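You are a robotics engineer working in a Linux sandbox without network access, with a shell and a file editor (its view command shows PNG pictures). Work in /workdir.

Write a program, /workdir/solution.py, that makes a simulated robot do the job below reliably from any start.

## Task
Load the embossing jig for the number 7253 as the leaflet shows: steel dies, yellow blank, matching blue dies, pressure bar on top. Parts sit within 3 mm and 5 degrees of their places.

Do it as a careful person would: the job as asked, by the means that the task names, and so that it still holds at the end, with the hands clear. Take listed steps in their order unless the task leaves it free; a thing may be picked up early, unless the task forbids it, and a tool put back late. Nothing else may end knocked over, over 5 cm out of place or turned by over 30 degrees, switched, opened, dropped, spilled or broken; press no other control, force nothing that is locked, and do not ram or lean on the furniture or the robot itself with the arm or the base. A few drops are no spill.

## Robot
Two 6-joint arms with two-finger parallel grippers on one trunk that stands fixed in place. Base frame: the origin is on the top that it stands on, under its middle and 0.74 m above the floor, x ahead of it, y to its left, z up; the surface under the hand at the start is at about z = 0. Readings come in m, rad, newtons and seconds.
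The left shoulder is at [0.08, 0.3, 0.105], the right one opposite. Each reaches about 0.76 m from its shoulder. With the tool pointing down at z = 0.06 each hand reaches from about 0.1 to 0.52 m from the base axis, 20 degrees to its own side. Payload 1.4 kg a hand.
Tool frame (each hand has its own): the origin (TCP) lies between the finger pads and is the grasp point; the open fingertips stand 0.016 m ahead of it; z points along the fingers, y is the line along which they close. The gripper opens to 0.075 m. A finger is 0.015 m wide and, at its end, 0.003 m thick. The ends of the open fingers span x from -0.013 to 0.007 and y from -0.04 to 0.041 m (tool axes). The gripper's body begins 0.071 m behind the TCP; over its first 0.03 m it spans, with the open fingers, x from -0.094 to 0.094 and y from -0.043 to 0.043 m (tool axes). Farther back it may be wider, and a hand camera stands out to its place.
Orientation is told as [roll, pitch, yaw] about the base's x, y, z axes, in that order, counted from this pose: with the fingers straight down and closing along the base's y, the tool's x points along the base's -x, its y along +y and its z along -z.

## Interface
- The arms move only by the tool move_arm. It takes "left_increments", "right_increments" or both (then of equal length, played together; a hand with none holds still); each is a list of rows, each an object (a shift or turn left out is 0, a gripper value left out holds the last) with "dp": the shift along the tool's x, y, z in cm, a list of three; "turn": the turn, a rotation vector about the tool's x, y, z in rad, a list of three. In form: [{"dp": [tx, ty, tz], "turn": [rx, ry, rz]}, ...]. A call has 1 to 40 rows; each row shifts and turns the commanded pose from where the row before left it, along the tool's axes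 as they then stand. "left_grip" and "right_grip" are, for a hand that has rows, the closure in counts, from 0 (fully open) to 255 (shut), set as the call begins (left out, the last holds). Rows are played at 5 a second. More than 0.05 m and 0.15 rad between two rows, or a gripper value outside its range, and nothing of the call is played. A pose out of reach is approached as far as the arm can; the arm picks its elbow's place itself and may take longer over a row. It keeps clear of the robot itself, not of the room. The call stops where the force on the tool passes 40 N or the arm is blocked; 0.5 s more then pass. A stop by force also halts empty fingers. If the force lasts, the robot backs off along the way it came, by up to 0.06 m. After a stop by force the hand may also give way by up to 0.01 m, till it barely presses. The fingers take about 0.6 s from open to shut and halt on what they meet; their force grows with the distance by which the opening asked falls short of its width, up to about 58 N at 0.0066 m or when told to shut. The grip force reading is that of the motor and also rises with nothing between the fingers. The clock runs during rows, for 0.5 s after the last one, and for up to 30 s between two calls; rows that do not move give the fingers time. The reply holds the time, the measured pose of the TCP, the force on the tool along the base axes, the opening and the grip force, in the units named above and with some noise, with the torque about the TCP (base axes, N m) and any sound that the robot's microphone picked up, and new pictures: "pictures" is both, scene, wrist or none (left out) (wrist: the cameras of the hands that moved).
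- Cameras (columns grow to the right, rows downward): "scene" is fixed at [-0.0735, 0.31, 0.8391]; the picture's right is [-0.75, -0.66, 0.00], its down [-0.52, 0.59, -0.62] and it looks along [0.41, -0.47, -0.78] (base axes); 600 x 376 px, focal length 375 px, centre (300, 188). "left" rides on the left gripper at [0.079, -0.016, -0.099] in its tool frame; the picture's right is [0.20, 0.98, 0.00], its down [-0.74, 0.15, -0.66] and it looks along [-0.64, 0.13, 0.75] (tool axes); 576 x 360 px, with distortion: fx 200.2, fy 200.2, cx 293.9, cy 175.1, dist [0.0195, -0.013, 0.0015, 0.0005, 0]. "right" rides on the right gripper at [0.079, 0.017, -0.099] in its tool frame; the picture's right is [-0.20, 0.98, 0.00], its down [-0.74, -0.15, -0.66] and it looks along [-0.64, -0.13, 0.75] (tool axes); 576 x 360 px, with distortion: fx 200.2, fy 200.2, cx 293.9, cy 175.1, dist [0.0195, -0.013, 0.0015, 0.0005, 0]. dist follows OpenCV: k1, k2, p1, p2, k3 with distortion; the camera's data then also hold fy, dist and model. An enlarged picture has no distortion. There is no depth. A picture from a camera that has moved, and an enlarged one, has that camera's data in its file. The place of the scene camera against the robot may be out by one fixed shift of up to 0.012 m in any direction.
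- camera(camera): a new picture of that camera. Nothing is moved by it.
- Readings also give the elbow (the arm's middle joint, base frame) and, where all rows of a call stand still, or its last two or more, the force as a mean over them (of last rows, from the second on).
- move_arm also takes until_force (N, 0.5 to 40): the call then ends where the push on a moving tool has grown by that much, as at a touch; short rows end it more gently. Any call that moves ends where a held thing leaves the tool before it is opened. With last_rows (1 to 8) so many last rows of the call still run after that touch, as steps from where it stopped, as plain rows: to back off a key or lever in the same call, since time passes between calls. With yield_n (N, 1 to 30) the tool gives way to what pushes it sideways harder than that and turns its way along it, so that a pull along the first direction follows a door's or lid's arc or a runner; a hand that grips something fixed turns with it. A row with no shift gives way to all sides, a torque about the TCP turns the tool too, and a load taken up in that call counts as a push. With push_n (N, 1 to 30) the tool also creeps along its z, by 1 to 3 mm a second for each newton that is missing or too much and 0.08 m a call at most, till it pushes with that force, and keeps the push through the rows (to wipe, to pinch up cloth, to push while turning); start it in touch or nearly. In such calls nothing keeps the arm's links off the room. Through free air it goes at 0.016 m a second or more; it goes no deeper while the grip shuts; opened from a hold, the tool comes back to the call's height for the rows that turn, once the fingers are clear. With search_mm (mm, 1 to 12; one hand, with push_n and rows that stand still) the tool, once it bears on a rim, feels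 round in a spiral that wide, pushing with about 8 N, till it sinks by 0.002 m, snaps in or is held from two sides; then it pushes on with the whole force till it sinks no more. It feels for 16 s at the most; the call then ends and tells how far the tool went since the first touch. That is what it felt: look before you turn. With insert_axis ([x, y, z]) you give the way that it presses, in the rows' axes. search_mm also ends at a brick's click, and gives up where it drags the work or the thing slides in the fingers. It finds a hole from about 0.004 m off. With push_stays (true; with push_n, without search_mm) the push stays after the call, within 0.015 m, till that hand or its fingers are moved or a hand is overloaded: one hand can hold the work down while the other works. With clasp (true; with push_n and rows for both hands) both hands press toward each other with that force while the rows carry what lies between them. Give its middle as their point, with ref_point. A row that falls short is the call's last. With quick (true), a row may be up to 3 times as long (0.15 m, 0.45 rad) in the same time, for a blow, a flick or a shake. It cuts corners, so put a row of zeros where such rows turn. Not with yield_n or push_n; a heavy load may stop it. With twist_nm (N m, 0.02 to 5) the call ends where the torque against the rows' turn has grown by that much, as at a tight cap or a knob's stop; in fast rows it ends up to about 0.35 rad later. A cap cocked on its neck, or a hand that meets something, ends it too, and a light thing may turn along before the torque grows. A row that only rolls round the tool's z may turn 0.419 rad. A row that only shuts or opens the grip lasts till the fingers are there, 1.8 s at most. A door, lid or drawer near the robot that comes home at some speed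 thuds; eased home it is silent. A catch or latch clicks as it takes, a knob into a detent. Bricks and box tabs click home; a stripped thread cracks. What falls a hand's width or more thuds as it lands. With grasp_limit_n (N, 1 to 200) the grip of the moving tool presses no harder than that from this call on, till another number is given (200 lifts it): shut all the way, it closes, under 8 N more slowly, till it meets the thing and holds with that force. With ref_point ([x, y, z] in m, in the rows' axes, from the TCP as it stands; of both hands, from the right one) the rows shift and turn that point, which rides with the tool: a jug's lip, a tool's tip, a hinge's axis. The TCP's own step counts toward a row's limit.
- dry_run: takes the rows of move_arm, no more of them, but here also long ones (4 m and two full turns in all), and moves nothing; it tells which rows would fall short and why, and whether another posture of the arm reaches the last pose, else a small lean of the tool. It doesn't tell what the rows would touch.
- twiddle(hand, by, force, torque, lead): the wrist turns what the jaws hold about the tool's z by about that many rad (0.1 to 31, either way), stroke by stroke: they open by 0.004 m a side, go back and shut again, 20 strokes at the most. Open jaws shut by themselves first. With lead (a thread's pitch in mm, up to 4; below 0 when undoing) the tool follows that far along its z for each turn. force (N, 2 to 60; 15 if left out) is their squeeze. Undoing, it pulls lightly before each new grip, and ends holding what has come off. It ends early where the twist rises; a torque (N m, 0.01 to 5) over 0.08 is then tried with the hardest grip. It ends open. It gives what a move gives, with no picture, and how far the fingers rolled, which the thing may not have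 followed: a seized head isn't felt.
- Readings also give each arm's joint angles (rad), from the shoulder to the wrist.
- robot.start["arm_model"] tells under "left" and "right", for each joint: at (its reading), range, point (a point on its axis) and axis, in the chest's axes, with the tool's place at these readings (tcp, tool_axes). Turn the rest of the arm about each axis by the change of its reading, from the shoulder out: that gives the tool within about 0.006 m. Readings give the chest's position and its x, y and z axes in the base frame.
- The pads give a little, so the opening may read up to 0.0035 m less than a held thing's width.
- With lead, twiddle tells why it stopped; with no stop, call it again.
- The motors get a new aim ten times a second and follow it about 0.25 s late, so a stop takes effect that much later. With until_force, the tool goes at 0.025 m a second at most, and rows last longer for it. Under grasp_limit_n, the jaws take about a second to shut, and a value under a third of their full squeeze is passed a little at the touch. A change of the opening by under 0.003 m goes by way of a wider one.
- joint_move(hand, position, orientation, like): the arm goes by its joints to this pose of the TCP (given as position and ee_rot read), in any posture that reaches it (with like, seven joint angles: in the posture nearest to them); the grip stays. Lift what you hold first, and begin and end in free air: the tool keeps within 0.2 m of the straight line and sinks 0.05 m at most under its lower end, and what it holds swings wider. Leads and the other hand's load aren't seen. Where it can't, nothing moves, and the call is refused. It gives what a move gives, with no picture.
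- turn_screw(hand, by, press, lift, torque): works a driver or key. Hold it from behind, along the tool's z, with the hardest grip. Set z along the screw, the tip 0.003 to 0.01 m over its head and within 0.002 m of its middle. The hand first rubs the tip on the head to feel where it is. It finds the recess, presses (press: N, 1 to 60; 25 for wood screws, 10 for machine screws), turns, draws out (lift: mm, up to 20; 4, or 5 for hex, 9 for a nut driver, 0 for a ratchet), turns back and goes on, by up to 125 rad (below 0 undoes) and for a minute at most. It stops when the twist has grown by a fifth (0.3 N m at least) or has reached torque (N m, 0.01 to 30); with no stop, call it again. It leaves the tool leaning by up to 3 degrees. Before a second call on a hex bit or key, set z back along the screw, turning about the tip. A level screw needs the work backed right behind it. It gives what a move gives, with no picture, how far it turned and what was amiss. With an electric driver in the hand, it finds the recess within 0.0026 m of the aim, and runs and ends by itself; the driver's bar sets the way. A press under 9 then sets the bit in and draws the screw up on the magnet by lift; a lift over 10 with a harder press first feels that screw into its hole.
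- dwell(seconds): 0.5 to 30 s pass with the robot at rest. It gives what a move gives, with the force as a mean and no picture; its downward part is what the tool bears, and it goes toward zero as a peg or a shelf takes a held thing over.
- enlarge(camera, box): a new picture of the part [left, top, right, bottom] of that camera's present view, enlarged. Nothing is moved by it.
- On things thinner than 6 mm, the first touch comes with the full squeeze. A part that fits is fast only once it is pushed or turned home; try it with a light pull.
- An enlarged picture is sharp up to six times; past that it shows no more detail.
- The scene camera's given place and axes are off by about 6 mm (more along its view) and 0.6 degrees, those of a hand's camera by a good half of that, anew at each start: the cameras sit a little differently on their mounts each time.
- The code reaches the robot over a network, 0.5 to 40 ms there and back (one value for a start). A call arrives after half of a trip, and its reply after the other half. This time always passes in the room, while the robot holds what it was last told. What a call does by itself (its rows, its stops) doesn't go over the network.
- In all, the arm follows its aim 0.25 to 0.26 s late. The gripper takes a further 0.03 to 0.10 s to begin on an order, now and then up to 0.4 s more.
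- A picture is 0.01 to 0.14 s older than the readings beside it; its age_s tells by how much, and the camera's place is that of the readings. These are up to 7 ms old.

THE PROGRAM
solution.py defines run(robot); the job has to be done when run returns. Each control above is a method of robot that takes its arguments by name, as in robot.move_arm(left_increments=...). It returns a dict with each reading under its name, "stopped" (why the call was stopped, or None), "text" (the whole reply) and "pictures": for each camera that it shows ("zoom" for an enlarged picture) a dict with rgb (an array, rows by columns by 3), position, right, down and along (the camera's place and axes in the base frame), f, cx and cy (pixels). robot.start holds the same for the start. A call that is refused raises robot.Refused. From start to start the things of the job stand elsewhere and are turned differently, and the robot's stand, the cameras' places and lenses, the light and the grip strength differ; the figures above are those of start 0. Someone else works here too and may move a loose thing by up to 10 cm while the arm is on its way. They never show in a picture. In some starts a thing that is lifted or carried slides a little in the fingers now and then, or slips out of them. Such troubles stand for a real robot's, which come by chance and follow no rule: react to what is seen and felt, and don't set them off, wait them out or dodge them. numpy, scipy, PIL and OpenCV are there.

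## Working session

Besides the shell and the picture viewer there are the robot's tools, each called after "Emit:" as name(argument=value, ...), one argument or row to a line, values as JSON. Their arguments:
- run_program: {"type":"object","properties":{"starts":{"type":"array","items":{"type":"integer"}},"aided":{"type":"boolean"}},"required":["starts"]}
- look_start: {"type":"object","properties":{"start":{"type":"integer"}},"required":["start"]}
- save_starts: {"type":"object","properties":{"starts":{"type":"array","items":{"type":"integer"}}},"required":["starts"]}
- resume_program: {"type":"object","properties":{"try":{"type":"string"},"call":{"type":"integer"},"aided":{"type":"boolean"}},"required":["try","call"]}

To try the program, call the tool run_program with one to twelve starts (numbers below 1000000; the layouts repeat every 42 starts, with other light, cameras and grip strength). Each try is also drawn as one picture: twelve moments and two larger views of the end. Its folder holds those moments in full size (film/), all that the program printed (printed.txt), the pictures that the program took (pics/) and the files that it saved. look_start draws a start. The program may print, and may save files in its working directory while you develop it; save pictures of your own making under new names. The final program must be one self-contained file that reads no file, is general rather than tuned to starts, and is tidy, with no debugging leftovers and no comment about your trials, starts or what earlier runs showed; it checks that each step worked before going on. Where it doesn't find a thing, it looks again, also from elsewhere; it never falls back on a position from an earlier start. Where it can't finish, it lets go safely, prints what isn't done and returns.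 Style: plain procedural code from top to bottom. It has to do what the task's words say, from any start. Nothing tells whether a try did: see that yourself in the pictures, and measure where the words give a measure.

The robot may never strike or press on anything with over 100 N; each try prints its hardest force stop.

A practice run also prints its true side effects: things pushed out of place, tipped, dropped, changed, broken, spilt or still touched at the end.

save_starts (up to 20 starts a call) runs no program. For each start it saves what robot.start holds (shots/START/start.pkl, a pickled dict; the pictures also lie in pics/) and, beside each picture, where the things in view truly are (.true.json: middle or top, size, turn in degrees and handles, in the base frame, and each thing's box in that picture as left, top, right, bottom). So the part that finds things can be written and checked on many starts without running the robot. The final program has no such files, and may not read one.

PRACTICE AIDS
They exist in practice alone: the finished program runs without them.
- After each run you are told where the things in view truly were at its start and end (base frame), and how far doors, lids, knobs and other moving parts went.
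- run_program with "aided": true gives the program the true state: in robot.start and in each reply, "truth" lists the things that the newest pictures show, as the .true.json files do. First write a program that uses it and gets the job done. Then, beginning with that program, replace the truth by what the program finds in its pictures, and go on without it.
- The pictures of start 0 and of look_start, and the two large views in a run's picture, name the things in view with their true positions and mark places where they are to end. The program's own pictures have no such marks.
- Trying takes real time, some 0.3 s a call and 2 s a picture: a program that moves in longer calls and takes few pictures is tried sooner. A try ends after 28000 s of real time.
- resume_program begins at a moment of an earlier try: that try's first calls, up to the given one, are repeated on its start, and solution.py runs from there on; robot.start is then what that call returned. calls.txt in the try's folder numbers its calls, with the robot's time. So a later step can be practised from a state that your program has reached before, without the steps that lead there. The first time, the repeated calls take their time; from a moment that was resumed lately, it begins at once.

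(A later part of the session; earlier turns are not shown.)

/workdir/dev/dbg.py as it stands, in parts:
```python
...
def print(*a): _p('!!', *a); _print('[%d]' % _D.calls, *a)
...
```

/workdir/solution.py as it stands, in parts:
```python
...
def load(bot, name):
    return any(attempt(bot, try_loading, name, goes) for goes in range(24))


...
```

View /workdir/runs/054_start11171/film.png

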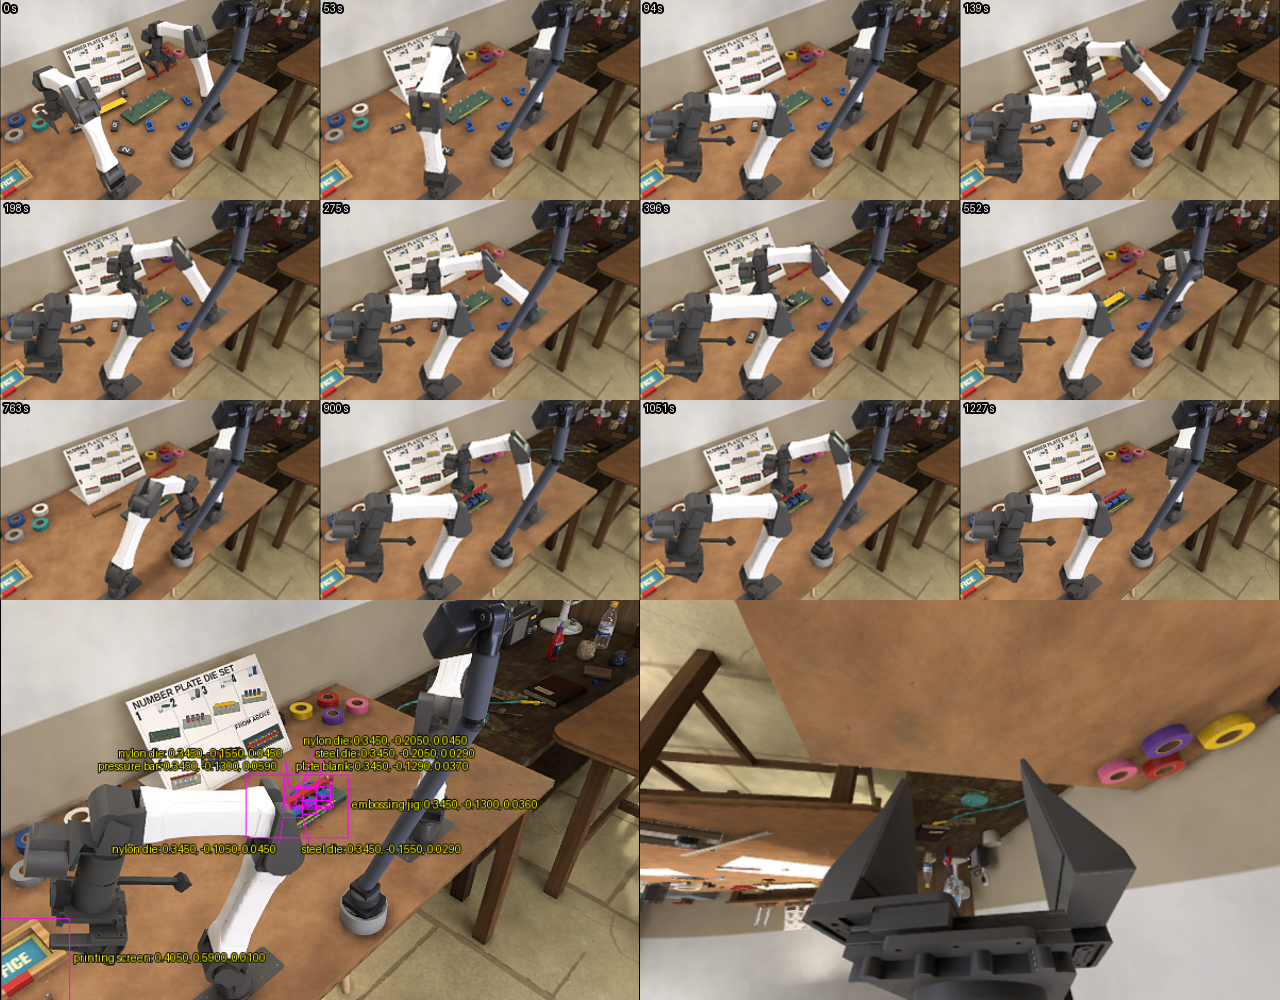

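View /workdir/check/cd.png

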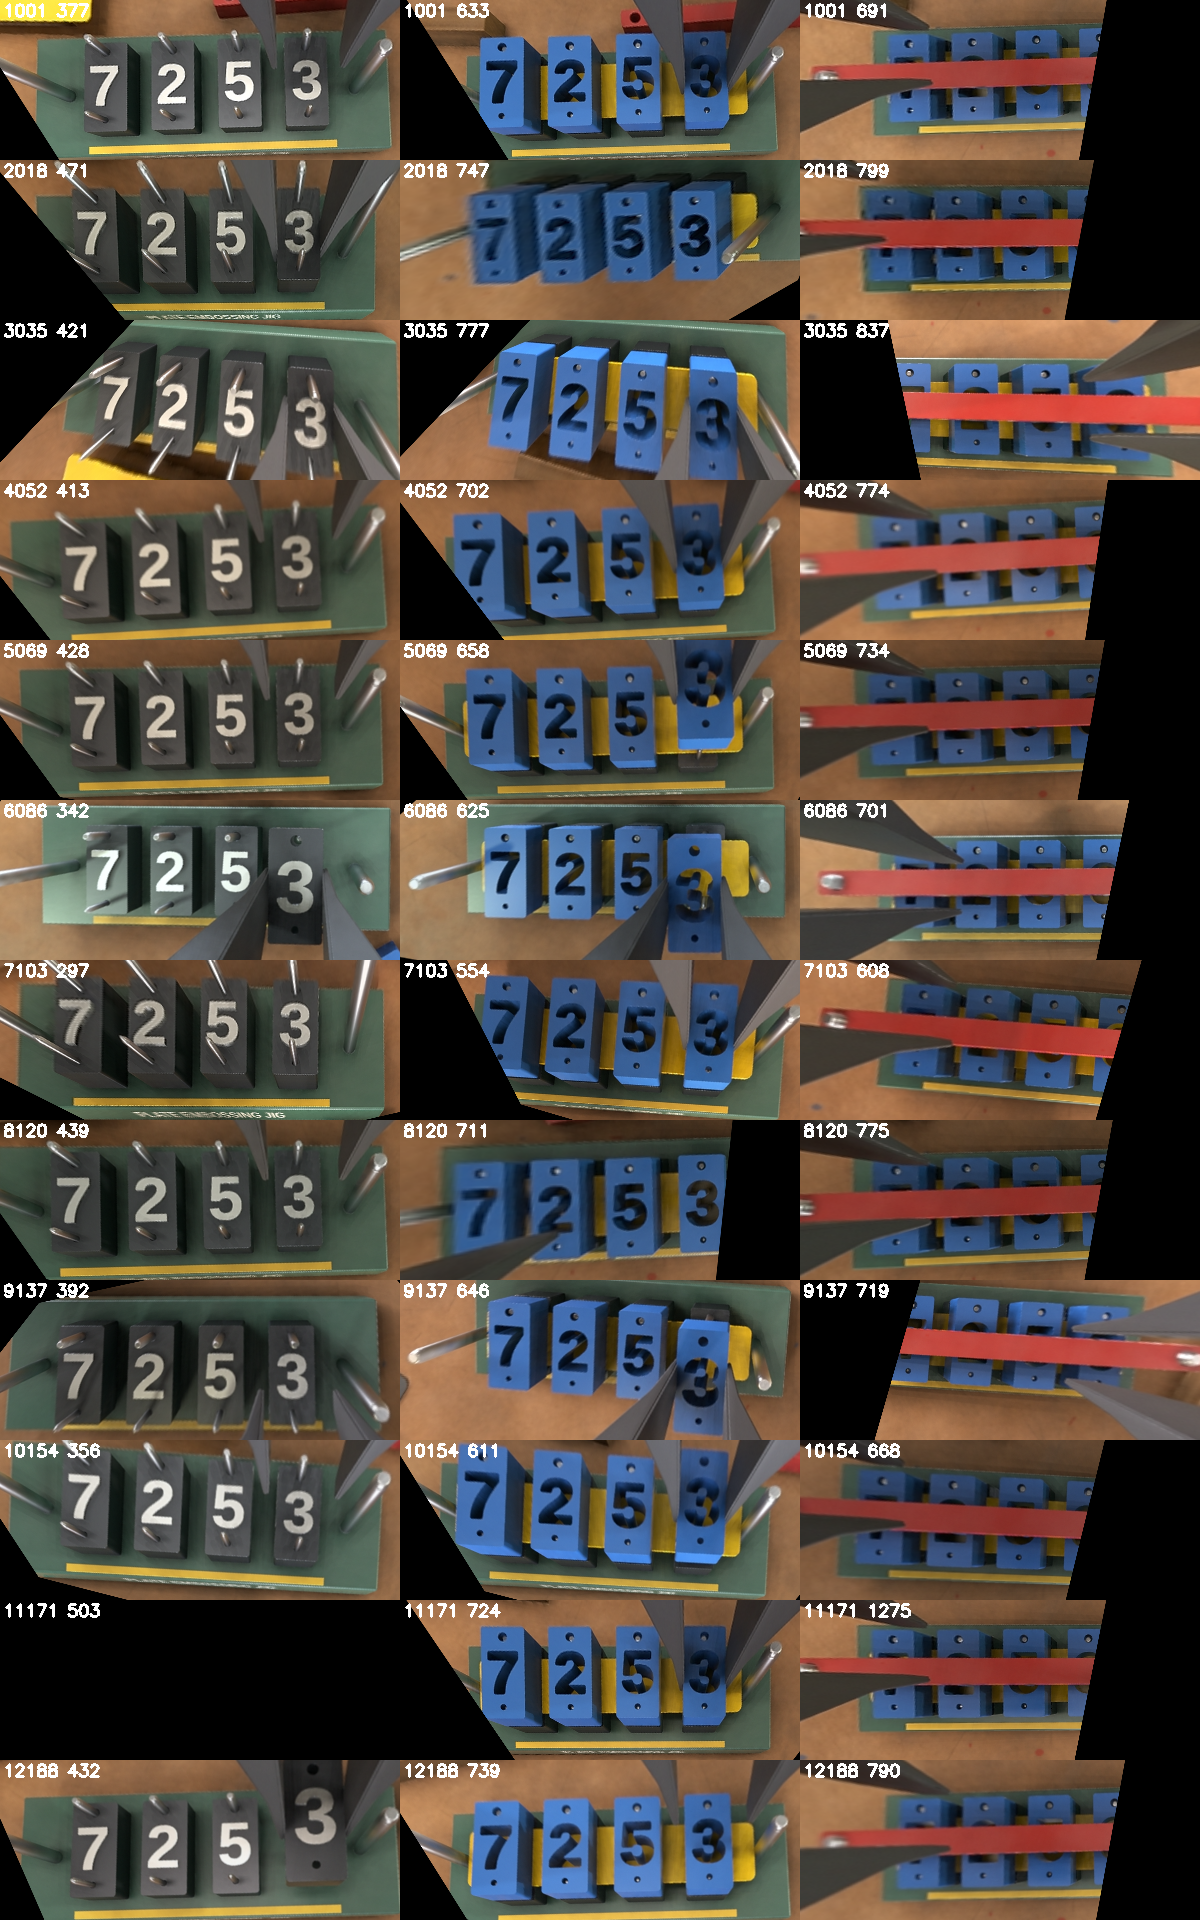

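```bash
cd /workdir; awk '$2>830' runs/054_start11171/calls.txt | grep move_arm | awk '{printf "%s:%s ",$1,$2}' | cut -c1-3500; echo; ls runs/054_start11171/pics | grep png | tail -330 | awk 'NR%6==0' | tr '\n' ' '; cat dev/dbg.py | head -80
```

```text
662:830.9 663:831.8 664:832.8 667:834.1 668:835.0 669:835.9 670:838.0 673:839.7 676:840.9 677:842.6 678:844.8 682:851.6 684:854.5 686:855.5 687:856.5 688:857.4 690:858.4 691:859.3 692:860.3 693:861.2 695:863.0 696:865.1 701:866.8 702:867.7 704:871.6 709:881.1 710:884.3 715:885.8 720:887.2 721:888.1 722:889.0 723:891.0 728:892.9 729:893.9 730:894.8 731:895.7 736:897.1 737:898.0 738:899.9 743:901.9 744:902.8 745:903.7 750:905.1 751:906.0 752:906.9 753:909.0 758:911.0 759:911.9 760:912.9 761:913.8 766:915.1 767:916.0 768:918.2 773:920.1 774:921.0 775:922.0 780:923.3 781:924.2 782:925.2 783:926.1 784:928.2 789:930.1 790:931.1 795:932.4 796:933.3 797:934.3 798:935.2 799:937.1 804:939.0 805:940.0 806:940.9 811:942.2 812:943.1 813:945.1 818:947.0 819:948.0 824:949.3 825:950.2 826:951.2 827:952.1 828:953.0 829:954.0 830:956.1 835:958.0 836:959.0 837:959.9 842:961.2 843:962.2 844:964.1 849:966.0 850:967.0 851:967.9 852:968.8 857:970.1 858:972.3 863:974.2 864:975.1 865:976.1 866:977.0 871:978.3 872:979.3 873:980.2 874:982.3 879:984.2 880:985.3 881:986.3 886:987.6 887:988.5 888:989.4 889:991.6 894:993.5 895:994.4 896:995.3 901:996.6 902:997.6 903:998.5 904:1000.6 909:1002.6 910:1003.5 911:1004.4 916:1005.8 917:1006.7 918:1007.6 919:1008.5 920:1010.7 925:1012.6 926:1014.1 931:1016.8 936:1018.3 937:1019.2 942:1020.5 943:1021.5 944:1023.4 949:1025.3 950:1026.3 951:1027.2 952:1028.1 957:1029.4 958:1030.4 959:1031.3 960:1033.2 965:1035.2 966:1036.1 967:1037.0 972:1038.4 973:1039.3 974:1040.2 975:1042.1 980:1044.1 981:1045.0 986:1046.4 987:1047.3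 988:1048.2 989:1049.2 990:1051.1 995:1053.0 996:1054.0 997:1054.9 1002:1056.2 1003:1057.1 1004:1058.1 1005:1059.0 1006:1061.3 1011:1063.2 1012:1064.1 1013:1065.1 1018:1066.4 1019:1067.4 1020:1069.3 1025:1071.2 1026:1072.2 1027:1073.1 1032:1074.4 1033:1075.4 1034:1076.3 1035:1077.2 1036:1079.1 1041:1081.1 1042:1082.0 1043:1082.9 1048:1084.2 1049:1085.2 1050:1086.1 1051:1087.0 1052:1087.9 1053:1090.0 1058:1092.0 1059:1092.9 1060:1093.8 1065:1095.1 1066:1096.1 1067:1097.0 1068:1098.9 1073:1100.9 1074:1101.9 1075:1102.8 1080:1104.2 1081:1105.1 1082:1106.0 1083:1107.0 1084:1108.9 1089:1110.9 1090:1111.8 1091:1112.7 1096:1114.1 1097:1115.0 1098:1116.0 1099:1116.9 1100:1119.0 1105:1121.0 1106:1122.1 1111:1123.5 1112:1124.4 1113:1125.3 1114:1126.3 1115:1128.2 1120:1130.1 1121:1131.0 1122:1132.0 1127:1133.4 1128:1134.3 1129:1135.2 1130:1137.4 1135:1139.3 1136:1140.2 1137:1141.2 1142:1142.5 1143:1143.5 1144:1144.4 1145:1146.5 1150:1148.5 1151:1150.0 1157:1159.4 1161:1160.6 1162:1161.5 1163:1163.0 1164:1164.5 1165:1166.5 1166:1167.4 1167:1169.5 1168:1171.7 1170:1180.4 1172:1183.4 1174:1184.4 1175:1185.3 1176:1186.2 1177:1187.2 1179:1188.2 1180:1189.1 1181:1190.0 1182:1191.0 1184:1192.8 1185:1194.9 1190:1199.6 1195:1201.0 1196:1202.0 1201:1203.3 1202:1204.3 1203:1206.2 1208:1208.2 1209:1209.7 1210:1211.2 1215:1212.6 1216:1214.3 1217:1216.4 1220:1220.4 1221:1227.0 

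1262_zoom.png 1274_zoom.png 158_zoom.png 175_zoom.png 198_zoom.png 219_zoom.png 241_zoom.png 262_zoom.png 281_zoom.png 300_zoom.png 337_zoom.png 344_zoom.png 354_zoom.png 372_zoom.png 392_zoom.png 406_zoom.png 424_zoom.png 441_zoom.png 455_zoom.png 477_zoom.png 511_zoom.png 526_zoom.png 538_zoom.png 575_zoom.png 592_zoom.png 606_zoom.png 629_zoom.png 645_zoom.png 669_zoom.png 704_zoom.png 720_zoom.png 732_zoom.png 749_zoom.png 763_zoom.png 774_zoom.png 784_zoom.png 797_zoom.png 807_zoom.png 820_zoom.png 829_zoom.png 842_zoom.png 853_zoom.png 865_zoom.png 874_zoom.png 890_zoom.png 899_zoom.png 911_zoom.png 921_zoom.png 934_zoom.png 944_zoom.png 958_zoom.png 967_zoom.png 980_zoom.png 988_zoom.png 999_zoom.png 

# ======================= development wrapper =======================
import pickle as _pk, time as _tm, traceback as _tb, os as _os, sys as _sys
np.set_printoptions(precision=1, suppress=True, linewidth=170)
BUDGET = 1500
_D = SimpleNamespace(calls=0, c0=0, n=0, bot=None, t0=_tm.time(), truth={}, log=[])
_print = print
def _p(*a):
    with open('dbg.txt', 'a') as f: _print('[%3d %4.0f]' % (_D.calls, _tm.time() - _D.t0), *a, file=f)
def print(*a): _p('!!', *a); _print('[%d]' % _D.calls, *a)
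def _fmt(T): return '%s r%s y%.1f' % (1000 * T[:3, 3], np.degrees([-T[1, 2], T[0, 2]]), np.degrees(yaw_of(T)))
class _R:
    def __init__(s, r): s.r = r; s.start = r.start; s.Refused = r.Refused
    def __getattr__(s, k):
        f = getattr(s.r, k)
        def g(**a):
            if _D.calls - _D.c0 > BUDGET: _p('BUDGET'); raise SystemExit
            _D.calls += 1; o = f(**a)
            if o.get('truth'): _D.last_truth = o['truth']
            if k == 'dry_run' and 'short' in o['text']: _p('dry', o['text'][:200])
            if k == 'move_arm' and ('sound' in o['text'] or 'short' in o['text'] or o['stopped']): _p('MOVE', o['stopped'], [l for l in o['text'].split('\n') if 'sound' in l or 'short' in l or 'stopped' in l])
            return o
        return g
_play = play
def play(bot, hand, rows, width=None, **o):
    try: _play(bot, hand, rows, width, **o)
    finally: _D.log.append(('move', dict(id=_D.calls, hand=hand, rows=len(rows), cmd=joints_for(hand, bot.arms[hand].command), q=read_joints(bot, hand), F=bot.reading[hand + '_contact_force'], w=opening(bot, hand), t=bot.reading['time_s'], by=_sys._getframe(2).f_code.co_name)))
_anchor = anchor
def anchor(bot, hand):
    a = bot.arms[hand]; c, t = a.command, a.trim; _anchor(bot, hand); _p(' anchor', hand, 'REFUSED' if a.adrift else '', 1000 * (c - a.command)[:3, 3], np.degrees(t), _sys._getframe(2).f_code.co_name)
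_look = look
def look(bot, camera, points=None):
    v = _look(bot, camera, points); v.id = _D.calls; v.camera = camera
    d = dict(vars(v)); d.pop('maps'); d['rgb'] = cv2.imencode('.jpg', v.rgb.astype(np.uint8), [cv2.IMWRITE_JPEG_QUALITY, 98, cv2.IMWRITE_JPEG_SAMPLING_FACTOR, cv2.IMWRITE_JPEG_SAMPLING_FACTOR_444])[1]; d['clear'] = cv2.imencode('.png', v.clear.astype(np.uint8))[1]
    d['truth'] = getattr(_D, 'last_truth', None); d['cast'] = bot.lenses[camera].cast.copy()
    if camera in HANDS: d.update(tool=tool_pose(bot, camera), q=read_joints(bot, camera), side=bot.arms[camera].side.copy(), width=opening(bot, camera))
    _D.log.append(('view', d)); return v
_fit = fit
def fit(views, name, guess, spread, doubt, riders={}, screens={}, pinned=False):
    f = _fit(views, name, guess, spread, doubt, riders, screens, pinned)
    _D.log.append(('fit', dict(views=[v.id for v in views], poses=[v.pose.copy() for v in views], name=name, guess=guess, spread=spread, doubt=doubt, riders=dict(riders), screens=dict(screens), pinned=pinned, pose=f.pose, quality=f.quality, by=[n for n in (_sys._getframe(i).f_code.co_name for i in (2, 3, 4, 5)) if n not in ('fit_thing', 'fit_around', '<listcomp>')][0], error=getattr(f, 'error', None))))
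    if VERBOSE > 1: _p('   fit', name, 'q%.2f' % f.quality, getattr(f, 'count', 0), _fmt(f.pose), 'moved', 1000 * (f.pose - guess)[:3, 3])
    return f
_KIND = {'steel': 'steel die', 'blue': 'nylon die', 'blank': 'plate blank', 'bar': 'pressure bar', 'jig': 'embossing jig'}
def _true(name, T):
    t = getattr(_D, 'last_truth', None)
    if isinstance(t, dict): t = t.get('things')
    c = [x for x in t or [] if x['name'] == _KIND[kind_of(name)]]
    if not c: return ''
    x = min(c, key=lambda x: np.linalg.norm(np.array(x['centre']) - T[:3, 3]))
    return 'TRUE[%d %d z%d y%d t%d]' % (1000 * x['centre'][0], 1000 * x['centre'][1], 1000 * x['foot_top_z'][0], x['yaw'], x['tilt'])
def _wrap(name, after):
    f = globals()[name]
    def g(*a, **k):
        r = f(*a, **k); after(r, *a, **k); return r
    globals()[name] = g
VERBOSE = 1
_wrap('find_mount', lambda r, b, h: _p('mount', h, 1000 * b.arms[h].mount[:3, 3]))
_wrap('calibrate', lambda r, b, h: _p('calib', h, np.degrees(b.model[11 * HANDS.index(h):][:8]), 1000 * arm_shift(b.model, h), _fmt(b.things['jig'])))
_wrap('choose_grasp', lambda r, b, n: r and _p('GRASP', n, r[0], 'cost %.1f span %.0f' % (r[1].cost, r[1].span * 1000), 'z-axis', 100 * r[1].tool[:3, 2], 'at', _fmt(b.things[n])))
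_wrap('choose_push', lambda r, b, n: r and _p('PUSH', n, r[0], 'z-axis', 100 * r[1][0][:3, 2], 'x', 100 * r[1][0][:3, 0], 'n', len(r[1]), 'shift', 1000 * r[2], 'at', _fmt(b.things[n])))
_wrap('see_held', lambda r, b, v=None, p=0: None if v is not None else _p(' held', 1000 * b.held.pose[:3, 3], 'n', np.round(100 * b.held.pose[:3, 2]), r, 'w%.1f' % (1000 * opening(b, b.held.hand))))
def _both(r, b, d=0, pinned=0):
    T = inverse(b.things['jig']) @ tool_pose(b, b.held.hand) @ b.held.pose
    s = min(slots(b.held.name), key=lambda s: np.linalg.norm(s[:2, :2] - T[:2, :2])); fs = [e for k, e in _D.log[-60:] if k == 'fit' and e['views'][0] >= _D.calls - 3]
    _p(' both z', 1000 * r, 'rel', _fmt(inverse(s) @ T), 'q', *['%.2f' % max(e['quality'] for e in fs if e['name'] == n) for n in ('jig', b.held.name)], 'Fz %.0f' % b.reading[b.held.hand + '_contact_force'][2], 'in', 1000 * b.held.pose[:3, 3], _true(b.held.name, tool_pose(b, b.held.hand) @ b.held.pose))
_wrap('see_both', _both)
_wrap('sight', lambda r, b, h, n, first=False: _p(' sight', _fmt(b.things[n]), _true(n, b.things[n]), 'tool', 1000 * (inverse(b.things[n]) @ tool_pose(b, h))[:3, 3], 'q%.2f' % _D.log[-1][1]['quality']))
_wrap('set_aside', lambda r, b: _p(' aside'))
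_wrap('sits', lambda r, b, h, n: r and _p('SEATED', n, _fmt(inverse(b.things['jig'] @ b.loaded[n]) @ max(_D.log[-2:], key=lambda e: e[1]['quality'])[1]['pose']), 'q%.2f' % _D.log[-1][1]['quality'], 'jig', _fmt(b.things['jig']), _true('jig', b.things['jig'])))
_wrap('search_near', lambda r, b, c, n, *a: _p(' NEAR', c, n, *((_fmt(b.things[n]), 'tilt %.0f' % np.degrees(tilt_of(b.things[n])), _true(n, b.things[n])) if n in b.things else ('none', _true(n, b.traces[n]))), 'q%.2f' % _D.log[-1][1]['quality']))
def _state(bot, tag):
    d = dict(vars(bot)); d['robot'] = None; d['reading'] = {k: v for k, v in bot.reading.items() if k != 'pictures'}; d['tried'] = []
    _pk.dump((d, _D.calls), open('state_%s.pkl' % tag.replace(' ', ''), 'wb'))
_wrap('new_bot', lambda r, x: setattr(_D, 'bot', r))
def _after_survey(r, b):
    for n, T in b.things.items(): _p('  thing', n, _fmt(T)) if VERBOSE > 0 else None
    _p('survey found', len(b.things)); cv2.imwrite('floor.png', np.clip(obstacles(b, [], 0) * 2500, 0, 255).astype(np.uint8).T[::-1, ::-1])
_wrap('survey', _after_survey)
```

```bash
cd /workdir && python3 - <<'EOF'
import glob, cv2, numpy as np, json
d='runs/054_start11171/pics/'
fs=sorted(glob.glob(d+'*_zoom.png'), key=lambda f:int(f.split('/')[-1].split('_')[0]))
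ids=[int(f.split('/')[-1].split('_')[0]) for f in fs]
print([i for i in ids if 400<i<480]); print([i for i in ids if 730<i<860]); print([i for i in ids if i>1190])
def sheet(sel,name,n=4):
    t=[]
    for i in sel:
        im=cv2.resize(cv2.imread(d+f'{i:03d}_zoom.png'),(400,250),interpolation=cv2.INTER_AREA); cv2.putText(im,str(i),(3,18),0,.6,(255,255,255),2); t.append(im)
    while len(t)%n: t.append(0*t[0])
    cv2.imwrite(name,np.vstack([np.hstack(t[i:i+n]) for i in range(0,len(t),n)]))
sheet([i for i in ids if 436<i<462][:4]+[i for i in ids if 748<i<800][:24],'check/e.png')
EOF
```

```text
[401, 402, 406, 408, 413, 417, 419, 421, 424, 426, 427, 432, 433, 440, 441, 444, 445, 451, 452, 454, 455, 459, 460, 464, 470, 475, 477]
[732, 735, 739, 744, 747, 748, 749, 755, 756, 757, 761, 762, 763, 764, 766, 767, 768, 769, 774, 775, 776, 777, 782, 783, 784, 785, 790, 791, 792, 793, 797, 798, 799, 800, 805, 806, 807, 808, 813, 814, 815, 816, 820, 821, 822, 823, 827, 828, 829, 830, 836, 837, 838, 839, 842, 843, 844, 845, 851, 852, 853, 854, 858, 859]
[1193, 1194, 1195, 1196, 1201, 1202, 1203, 1204, 1207, 1208, 1209, 1213, 1214, 1215, 1227, 1229, 1234, 1239, 1242, 1243, 1244, 1247, 1248, 1249, 1250, 1253, 1254, 1255, 1256, 1260, 1261, 1262, 1263, 1267, 1268, 1269, 1270, 1274, 1275]
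```

View /workdir/check/e.png

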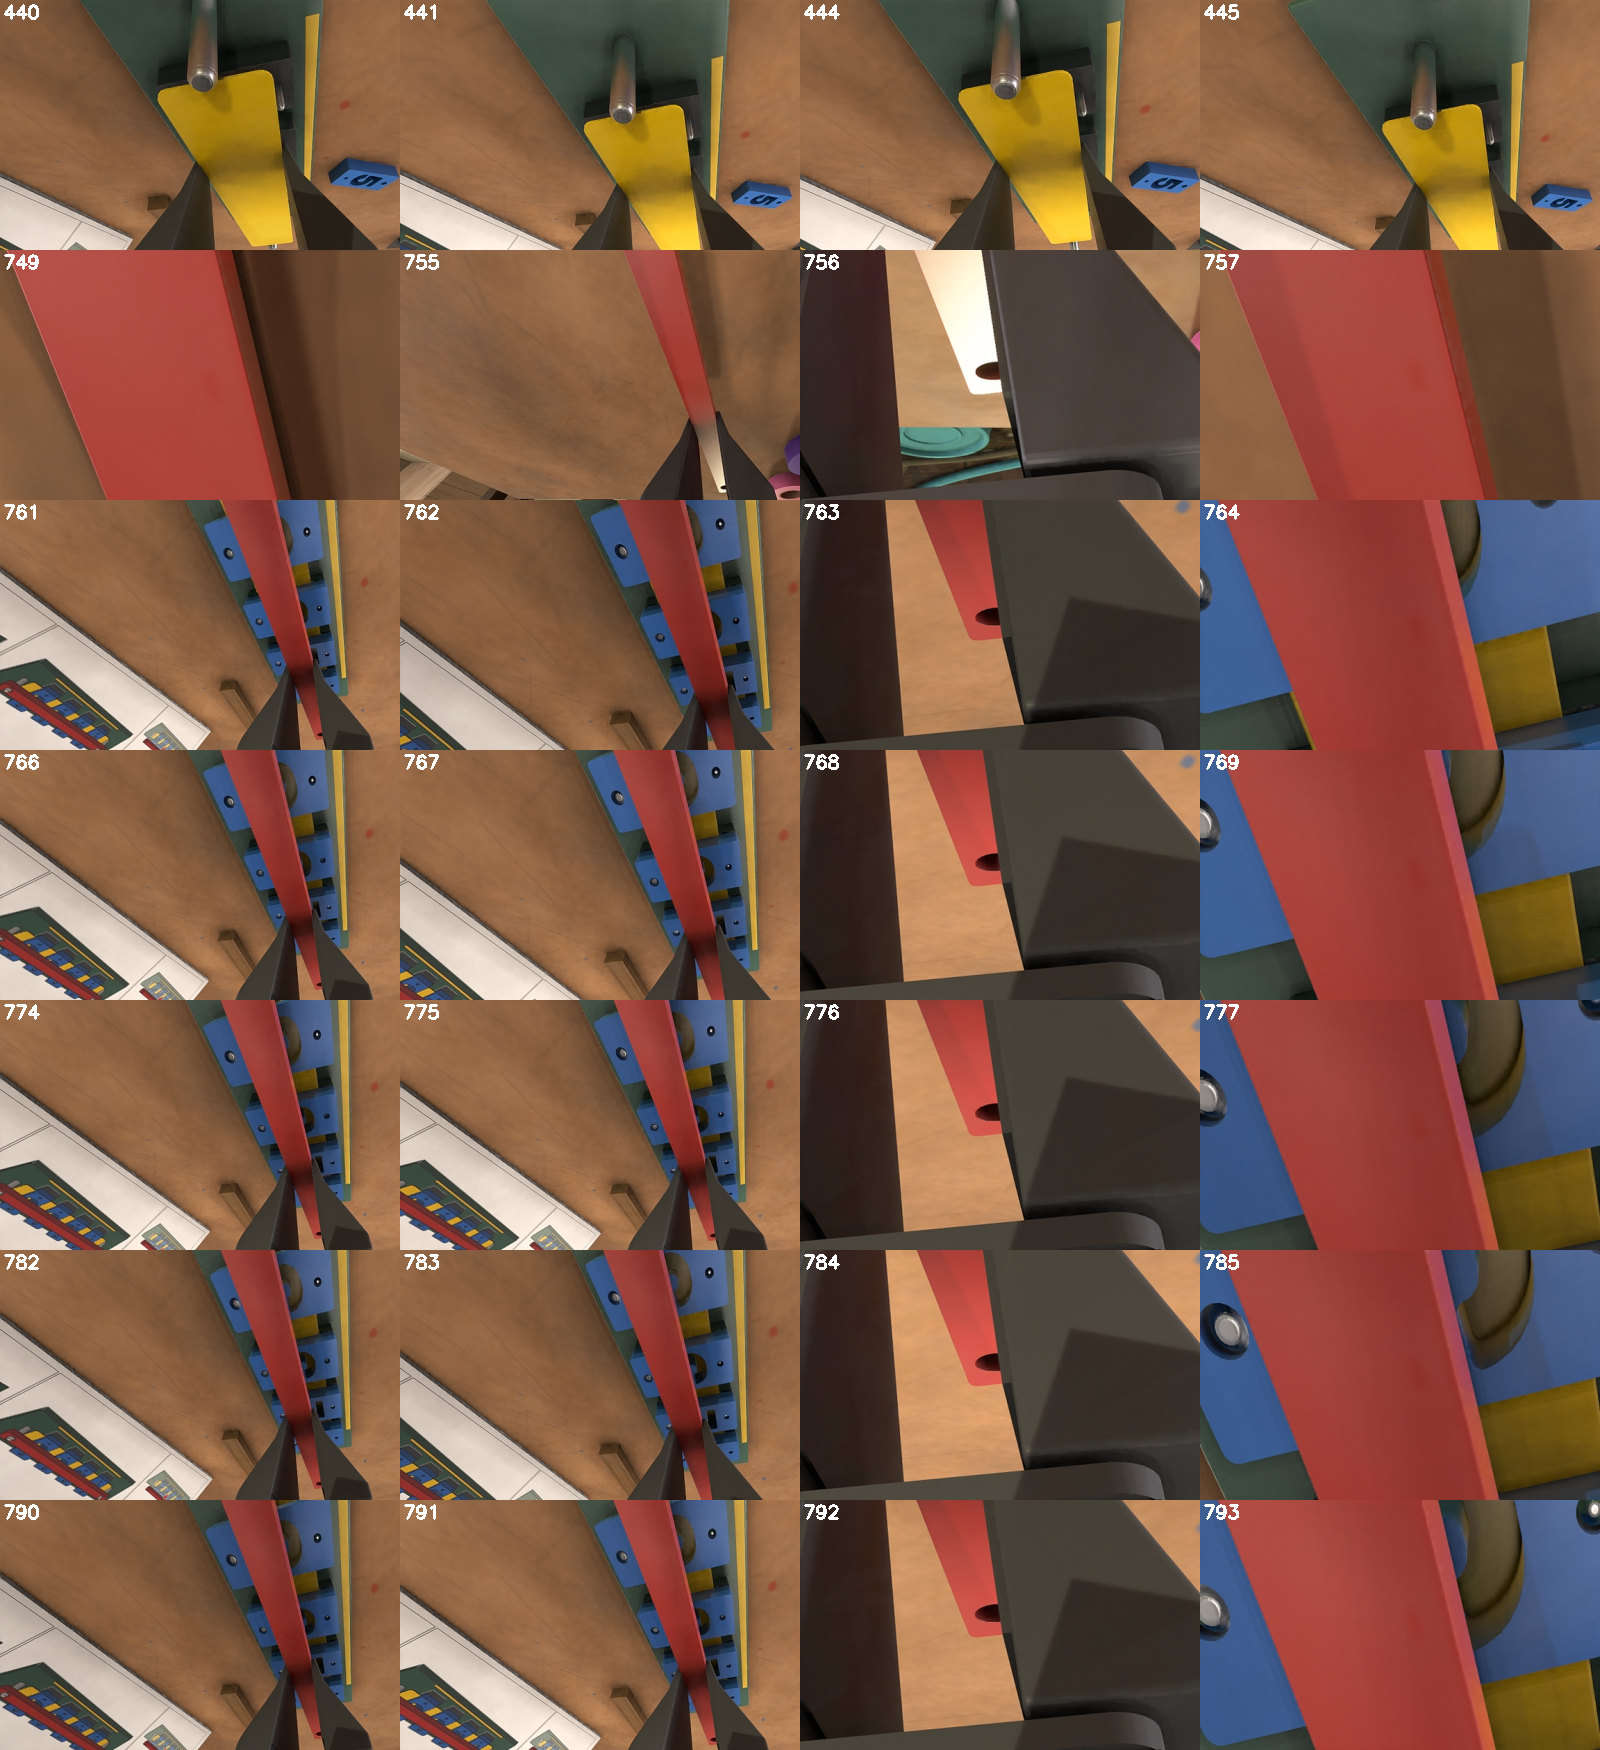

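```bash
cd /workdir && python3 - <<'EOF'
import glob, cv2, numpy as np, json
d='runs/054_start11171/pics/'
fs=sorted(glob.glob(d+'*_zoom.png'), key=lambda f:int(f.split('/')[-1].split('_')[0]))
ids=[int(f.split('/')[-1].split('_')[0]) for f in fs]
print([i for i in ids if 340<i<402])
def tile(i):
    im=cv2.imread(d+f'{i:03d}_zoom.png'); im=cv2.resize(im,(400,250),interpolation=cv2.INTER_AREA); cv2.drawMarker(im,(200,125),(0,255,0),0,14,1); cv2.putText(im,str(i),(3,18),0,.6,(255,255,255),2); return im
sel=[i for i in ids if 370<i<403][-4:]+[1193,1194,1195,1196,1242,1243,1244,1247,1249,1253,1255,1260,1262,1267,1269,1275]
t=[tile(i) for i in sel]
cv2.imwrite('check/f.png',np.vstack([np.hstack(t[i:i+4]) for i in range(0,len(t),4)]))
for i in ids:
    if i>755:
        c=json.load(open(d+f'{i:03d}_zoom.json'))
        if c['f']>1000 and c['cy']<0: print(i,c['position'],round(c['cx']),round(c['cy']),end=' | ')
EOF
sed -n '/^def look(/,/^def between/p' solution.py
```

```text
[341, 342, 343, 344, 345, 348, 350, 351, 352, 354, 355, 356, 359, 365, 370, 372, 375, 378, 379, 385, 386, 392, 393, 396, 397, 401]
756 [0.4996, -0.3389, 0.1579] 180 -167 | 763 [0.3279, -0.2217, 0.1925] 180 -173 | 768 [0.3306, -0.2229, 0.1855] 180 -179 | 776 [0.331, -0.2248, 0.176] 180 -179 | 784 [0.3326, -0.2253, 0.1841] 180 -179 | 792 [0.3303, -0.2245, 0.1763] 180 -179 | 799 [0.3298, -0.225, 0.1844] 180 -185 | 807 [0.331, -0.226, 0.1764] 180 -185 | 815 [0.3303, -0.2205, 0.1851] 180 -185 | 822 [0.3296, -0.2208, 0.1761] 180 -185 | 829 [0.3292, -0.2283, 0.1852] 180 -191 | 838 [0.331, -0.2288, 0.1762] 180 -185 | 844 [0.3301, -0.2183, 0.1852] 180 -191 | 853 [0.3315, -0.2176, 0.1766] 180 -185 | 860 [0.3295, -0.224, 0.1837] 180 -191 | 867 [0.3301, -0.2254, 0.1763] 180 -185 | 874 [0.3297, -0.2241, 0.189] 180 -191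 | 885 [0.3307, -0.2219, 0.1765] 180 -185 | 892 [0.3296, -0.2244, 0.1826] 180 -191 | 899 [0.3307, -0.2274, 0.176] 180 -185 | 907 [0.3313, -0.2195, 0.1839] 180 -191 | 913 [0.3307, -0.2189, 0.1765] 180 -185 | 921 [0.3308, -0.2286, 0.1846] 180 -191 | 929 [0.3318, -0.2301, 0.1762] 180 -185 | 936 [0.3304, -0.217, 0.1853] 180 -191 | 944 [0.3308, -0.2169, 0.1763] 180 -185 | 951 [0.3297, -0.2219, 0.1853] 180 -191 | 960 [0.3289, -0.2246, 0.1764] 180 -185 | 967 [0.3309, -0.2226, 0.186] 180 -191 | 976 [0.3338, -0.2218, 0.1765] 180 -185 | 981 [0.3346, -0.221, 0.2075] 180 -191 | 987 [0.331, -0.2227, 0.1956] 180 -185 | 993 [0.3301, -0.224, 0.1837] 180 -185 | 1000 [0.3314, -0.224, 0.1771] 180 -185 | 1008 [0.3304, -0.2234, 0.1848] 180 -191 | 1016 [0.3303, -0.2242, 0.1761] 180 -185 | 1023 [0.3298, -0.2246, 0.1853] 180 -191 | 1031 [0.3308, -0.2261, 0.1759] 180 -185 | 1037 [0.3318, -0.2222, 0.1849] 180 -191 | 1047 [0.3298, -0.2213, 0.1761] 180 -185 | 1054 [0.3311, -0.2265, 0.1856] 180 -185 | 1063 [0.3312, -0.2294, 0.1757] 180 -185 | 1070 [0.3307, -0.2195, 0.1837] 180 -191 | 1077 [0.3311, -0.219, 0.1759] 180 -185 | 1084 [0.3309, -0.2238, 0.1851] 180 -191 | 1093 [0.3305, -0.2261, 0.1759] 180 -185 | 1100 [0.3302, -0.2235, 0.186] 180 -185 | 1110 [0.3311, -0.2217, 0.1758] 180 -179 | 1117 [0.3305, -0.2248, 0.1837] 180 -185 | 1125 [0.3312, -0.2289, 0.1757] 180 -179 | 1132 [0.3315, -0.2204, 0.1854] 180 -185 | 1142 [0.3304, -0.2203, 0.1757] 180 -179 | 1149 [0.3307, -0.2281, 0.1844] 180 -185 | 1158 [0.3309, -0.2317, 0.1756] 180 -179 | 1164 [0.332, -0.2202, 0.1852] 180 -185 | 1173 [0.3302, -0.2173, 0.1757] 180 -179 | 1180 [0.3292, -0.2231, 0.1844] 180 -185 | 1188 [0.3299, -0.2247, 0.175] 180 -179 | 1195 [0.332, -0.2246, 0.1836] 180 -185 | 1203 [0.3327, -0.225, 0.1752] 180 -179 | 1208 [0.3319, -0.2252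, 0.2053] 180 -185 | 1214 [0.4811, -0.1425, 0.1319] 180 -179 | 1243 [0.4501, -0.3213, 0.119] 180 -155 | 1249 [0.3311, -0.2252, 0.1908] 180 -161 | 1255 [0.3305, -0.2221, 0.1809] 180 -161 | 1262 [0.3302, -0.2221, 0.1691] 180 -161 | 1269 [0.3292, -0.2216, 0.1557] 180 -161 | def look(bot, camera, points=None):
    """A new view from a camera: all that it sees, or enlarged so that it just shows these points."""
    lens = bot.lenses[camera]
    if camera in HANDS:
        lens.pose = tool_pose(bot, camera) @ bot.arms[camera].mount
    middle, half = lens.size / 2, lens.size / 2
    if points is not None:
        pixels = np.clip(project(lens, points), 0, lens.size)
        half = half * np.clip((np.ptp(pixels, axis=0) / lens.size).max(), 1 / 6, 1)
        middle = np.clip((pixels.min(0) + pixels.max(0)) / 2, half, lens.size - half)
    box = [int(value) for value in np.round([*(middle - half), *(middle + half)])]
    view = make_view(bot.robot.enlarge(camera=camera, box=box)['pictures']['zoom'], lens.pose, lens.cast)
    view.clear[:3], view.clear[-3:], view.clear[:, :3], view.clear[:, -3:] = 0, 0, 0, 0
    if camera in HANDS:
        cover_hand(view, tool_pose(bot, camera), opening(bot, camera))
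    return view


# ---------------------------------------------------------------- moving

def between(start, goal, step, angle):
```

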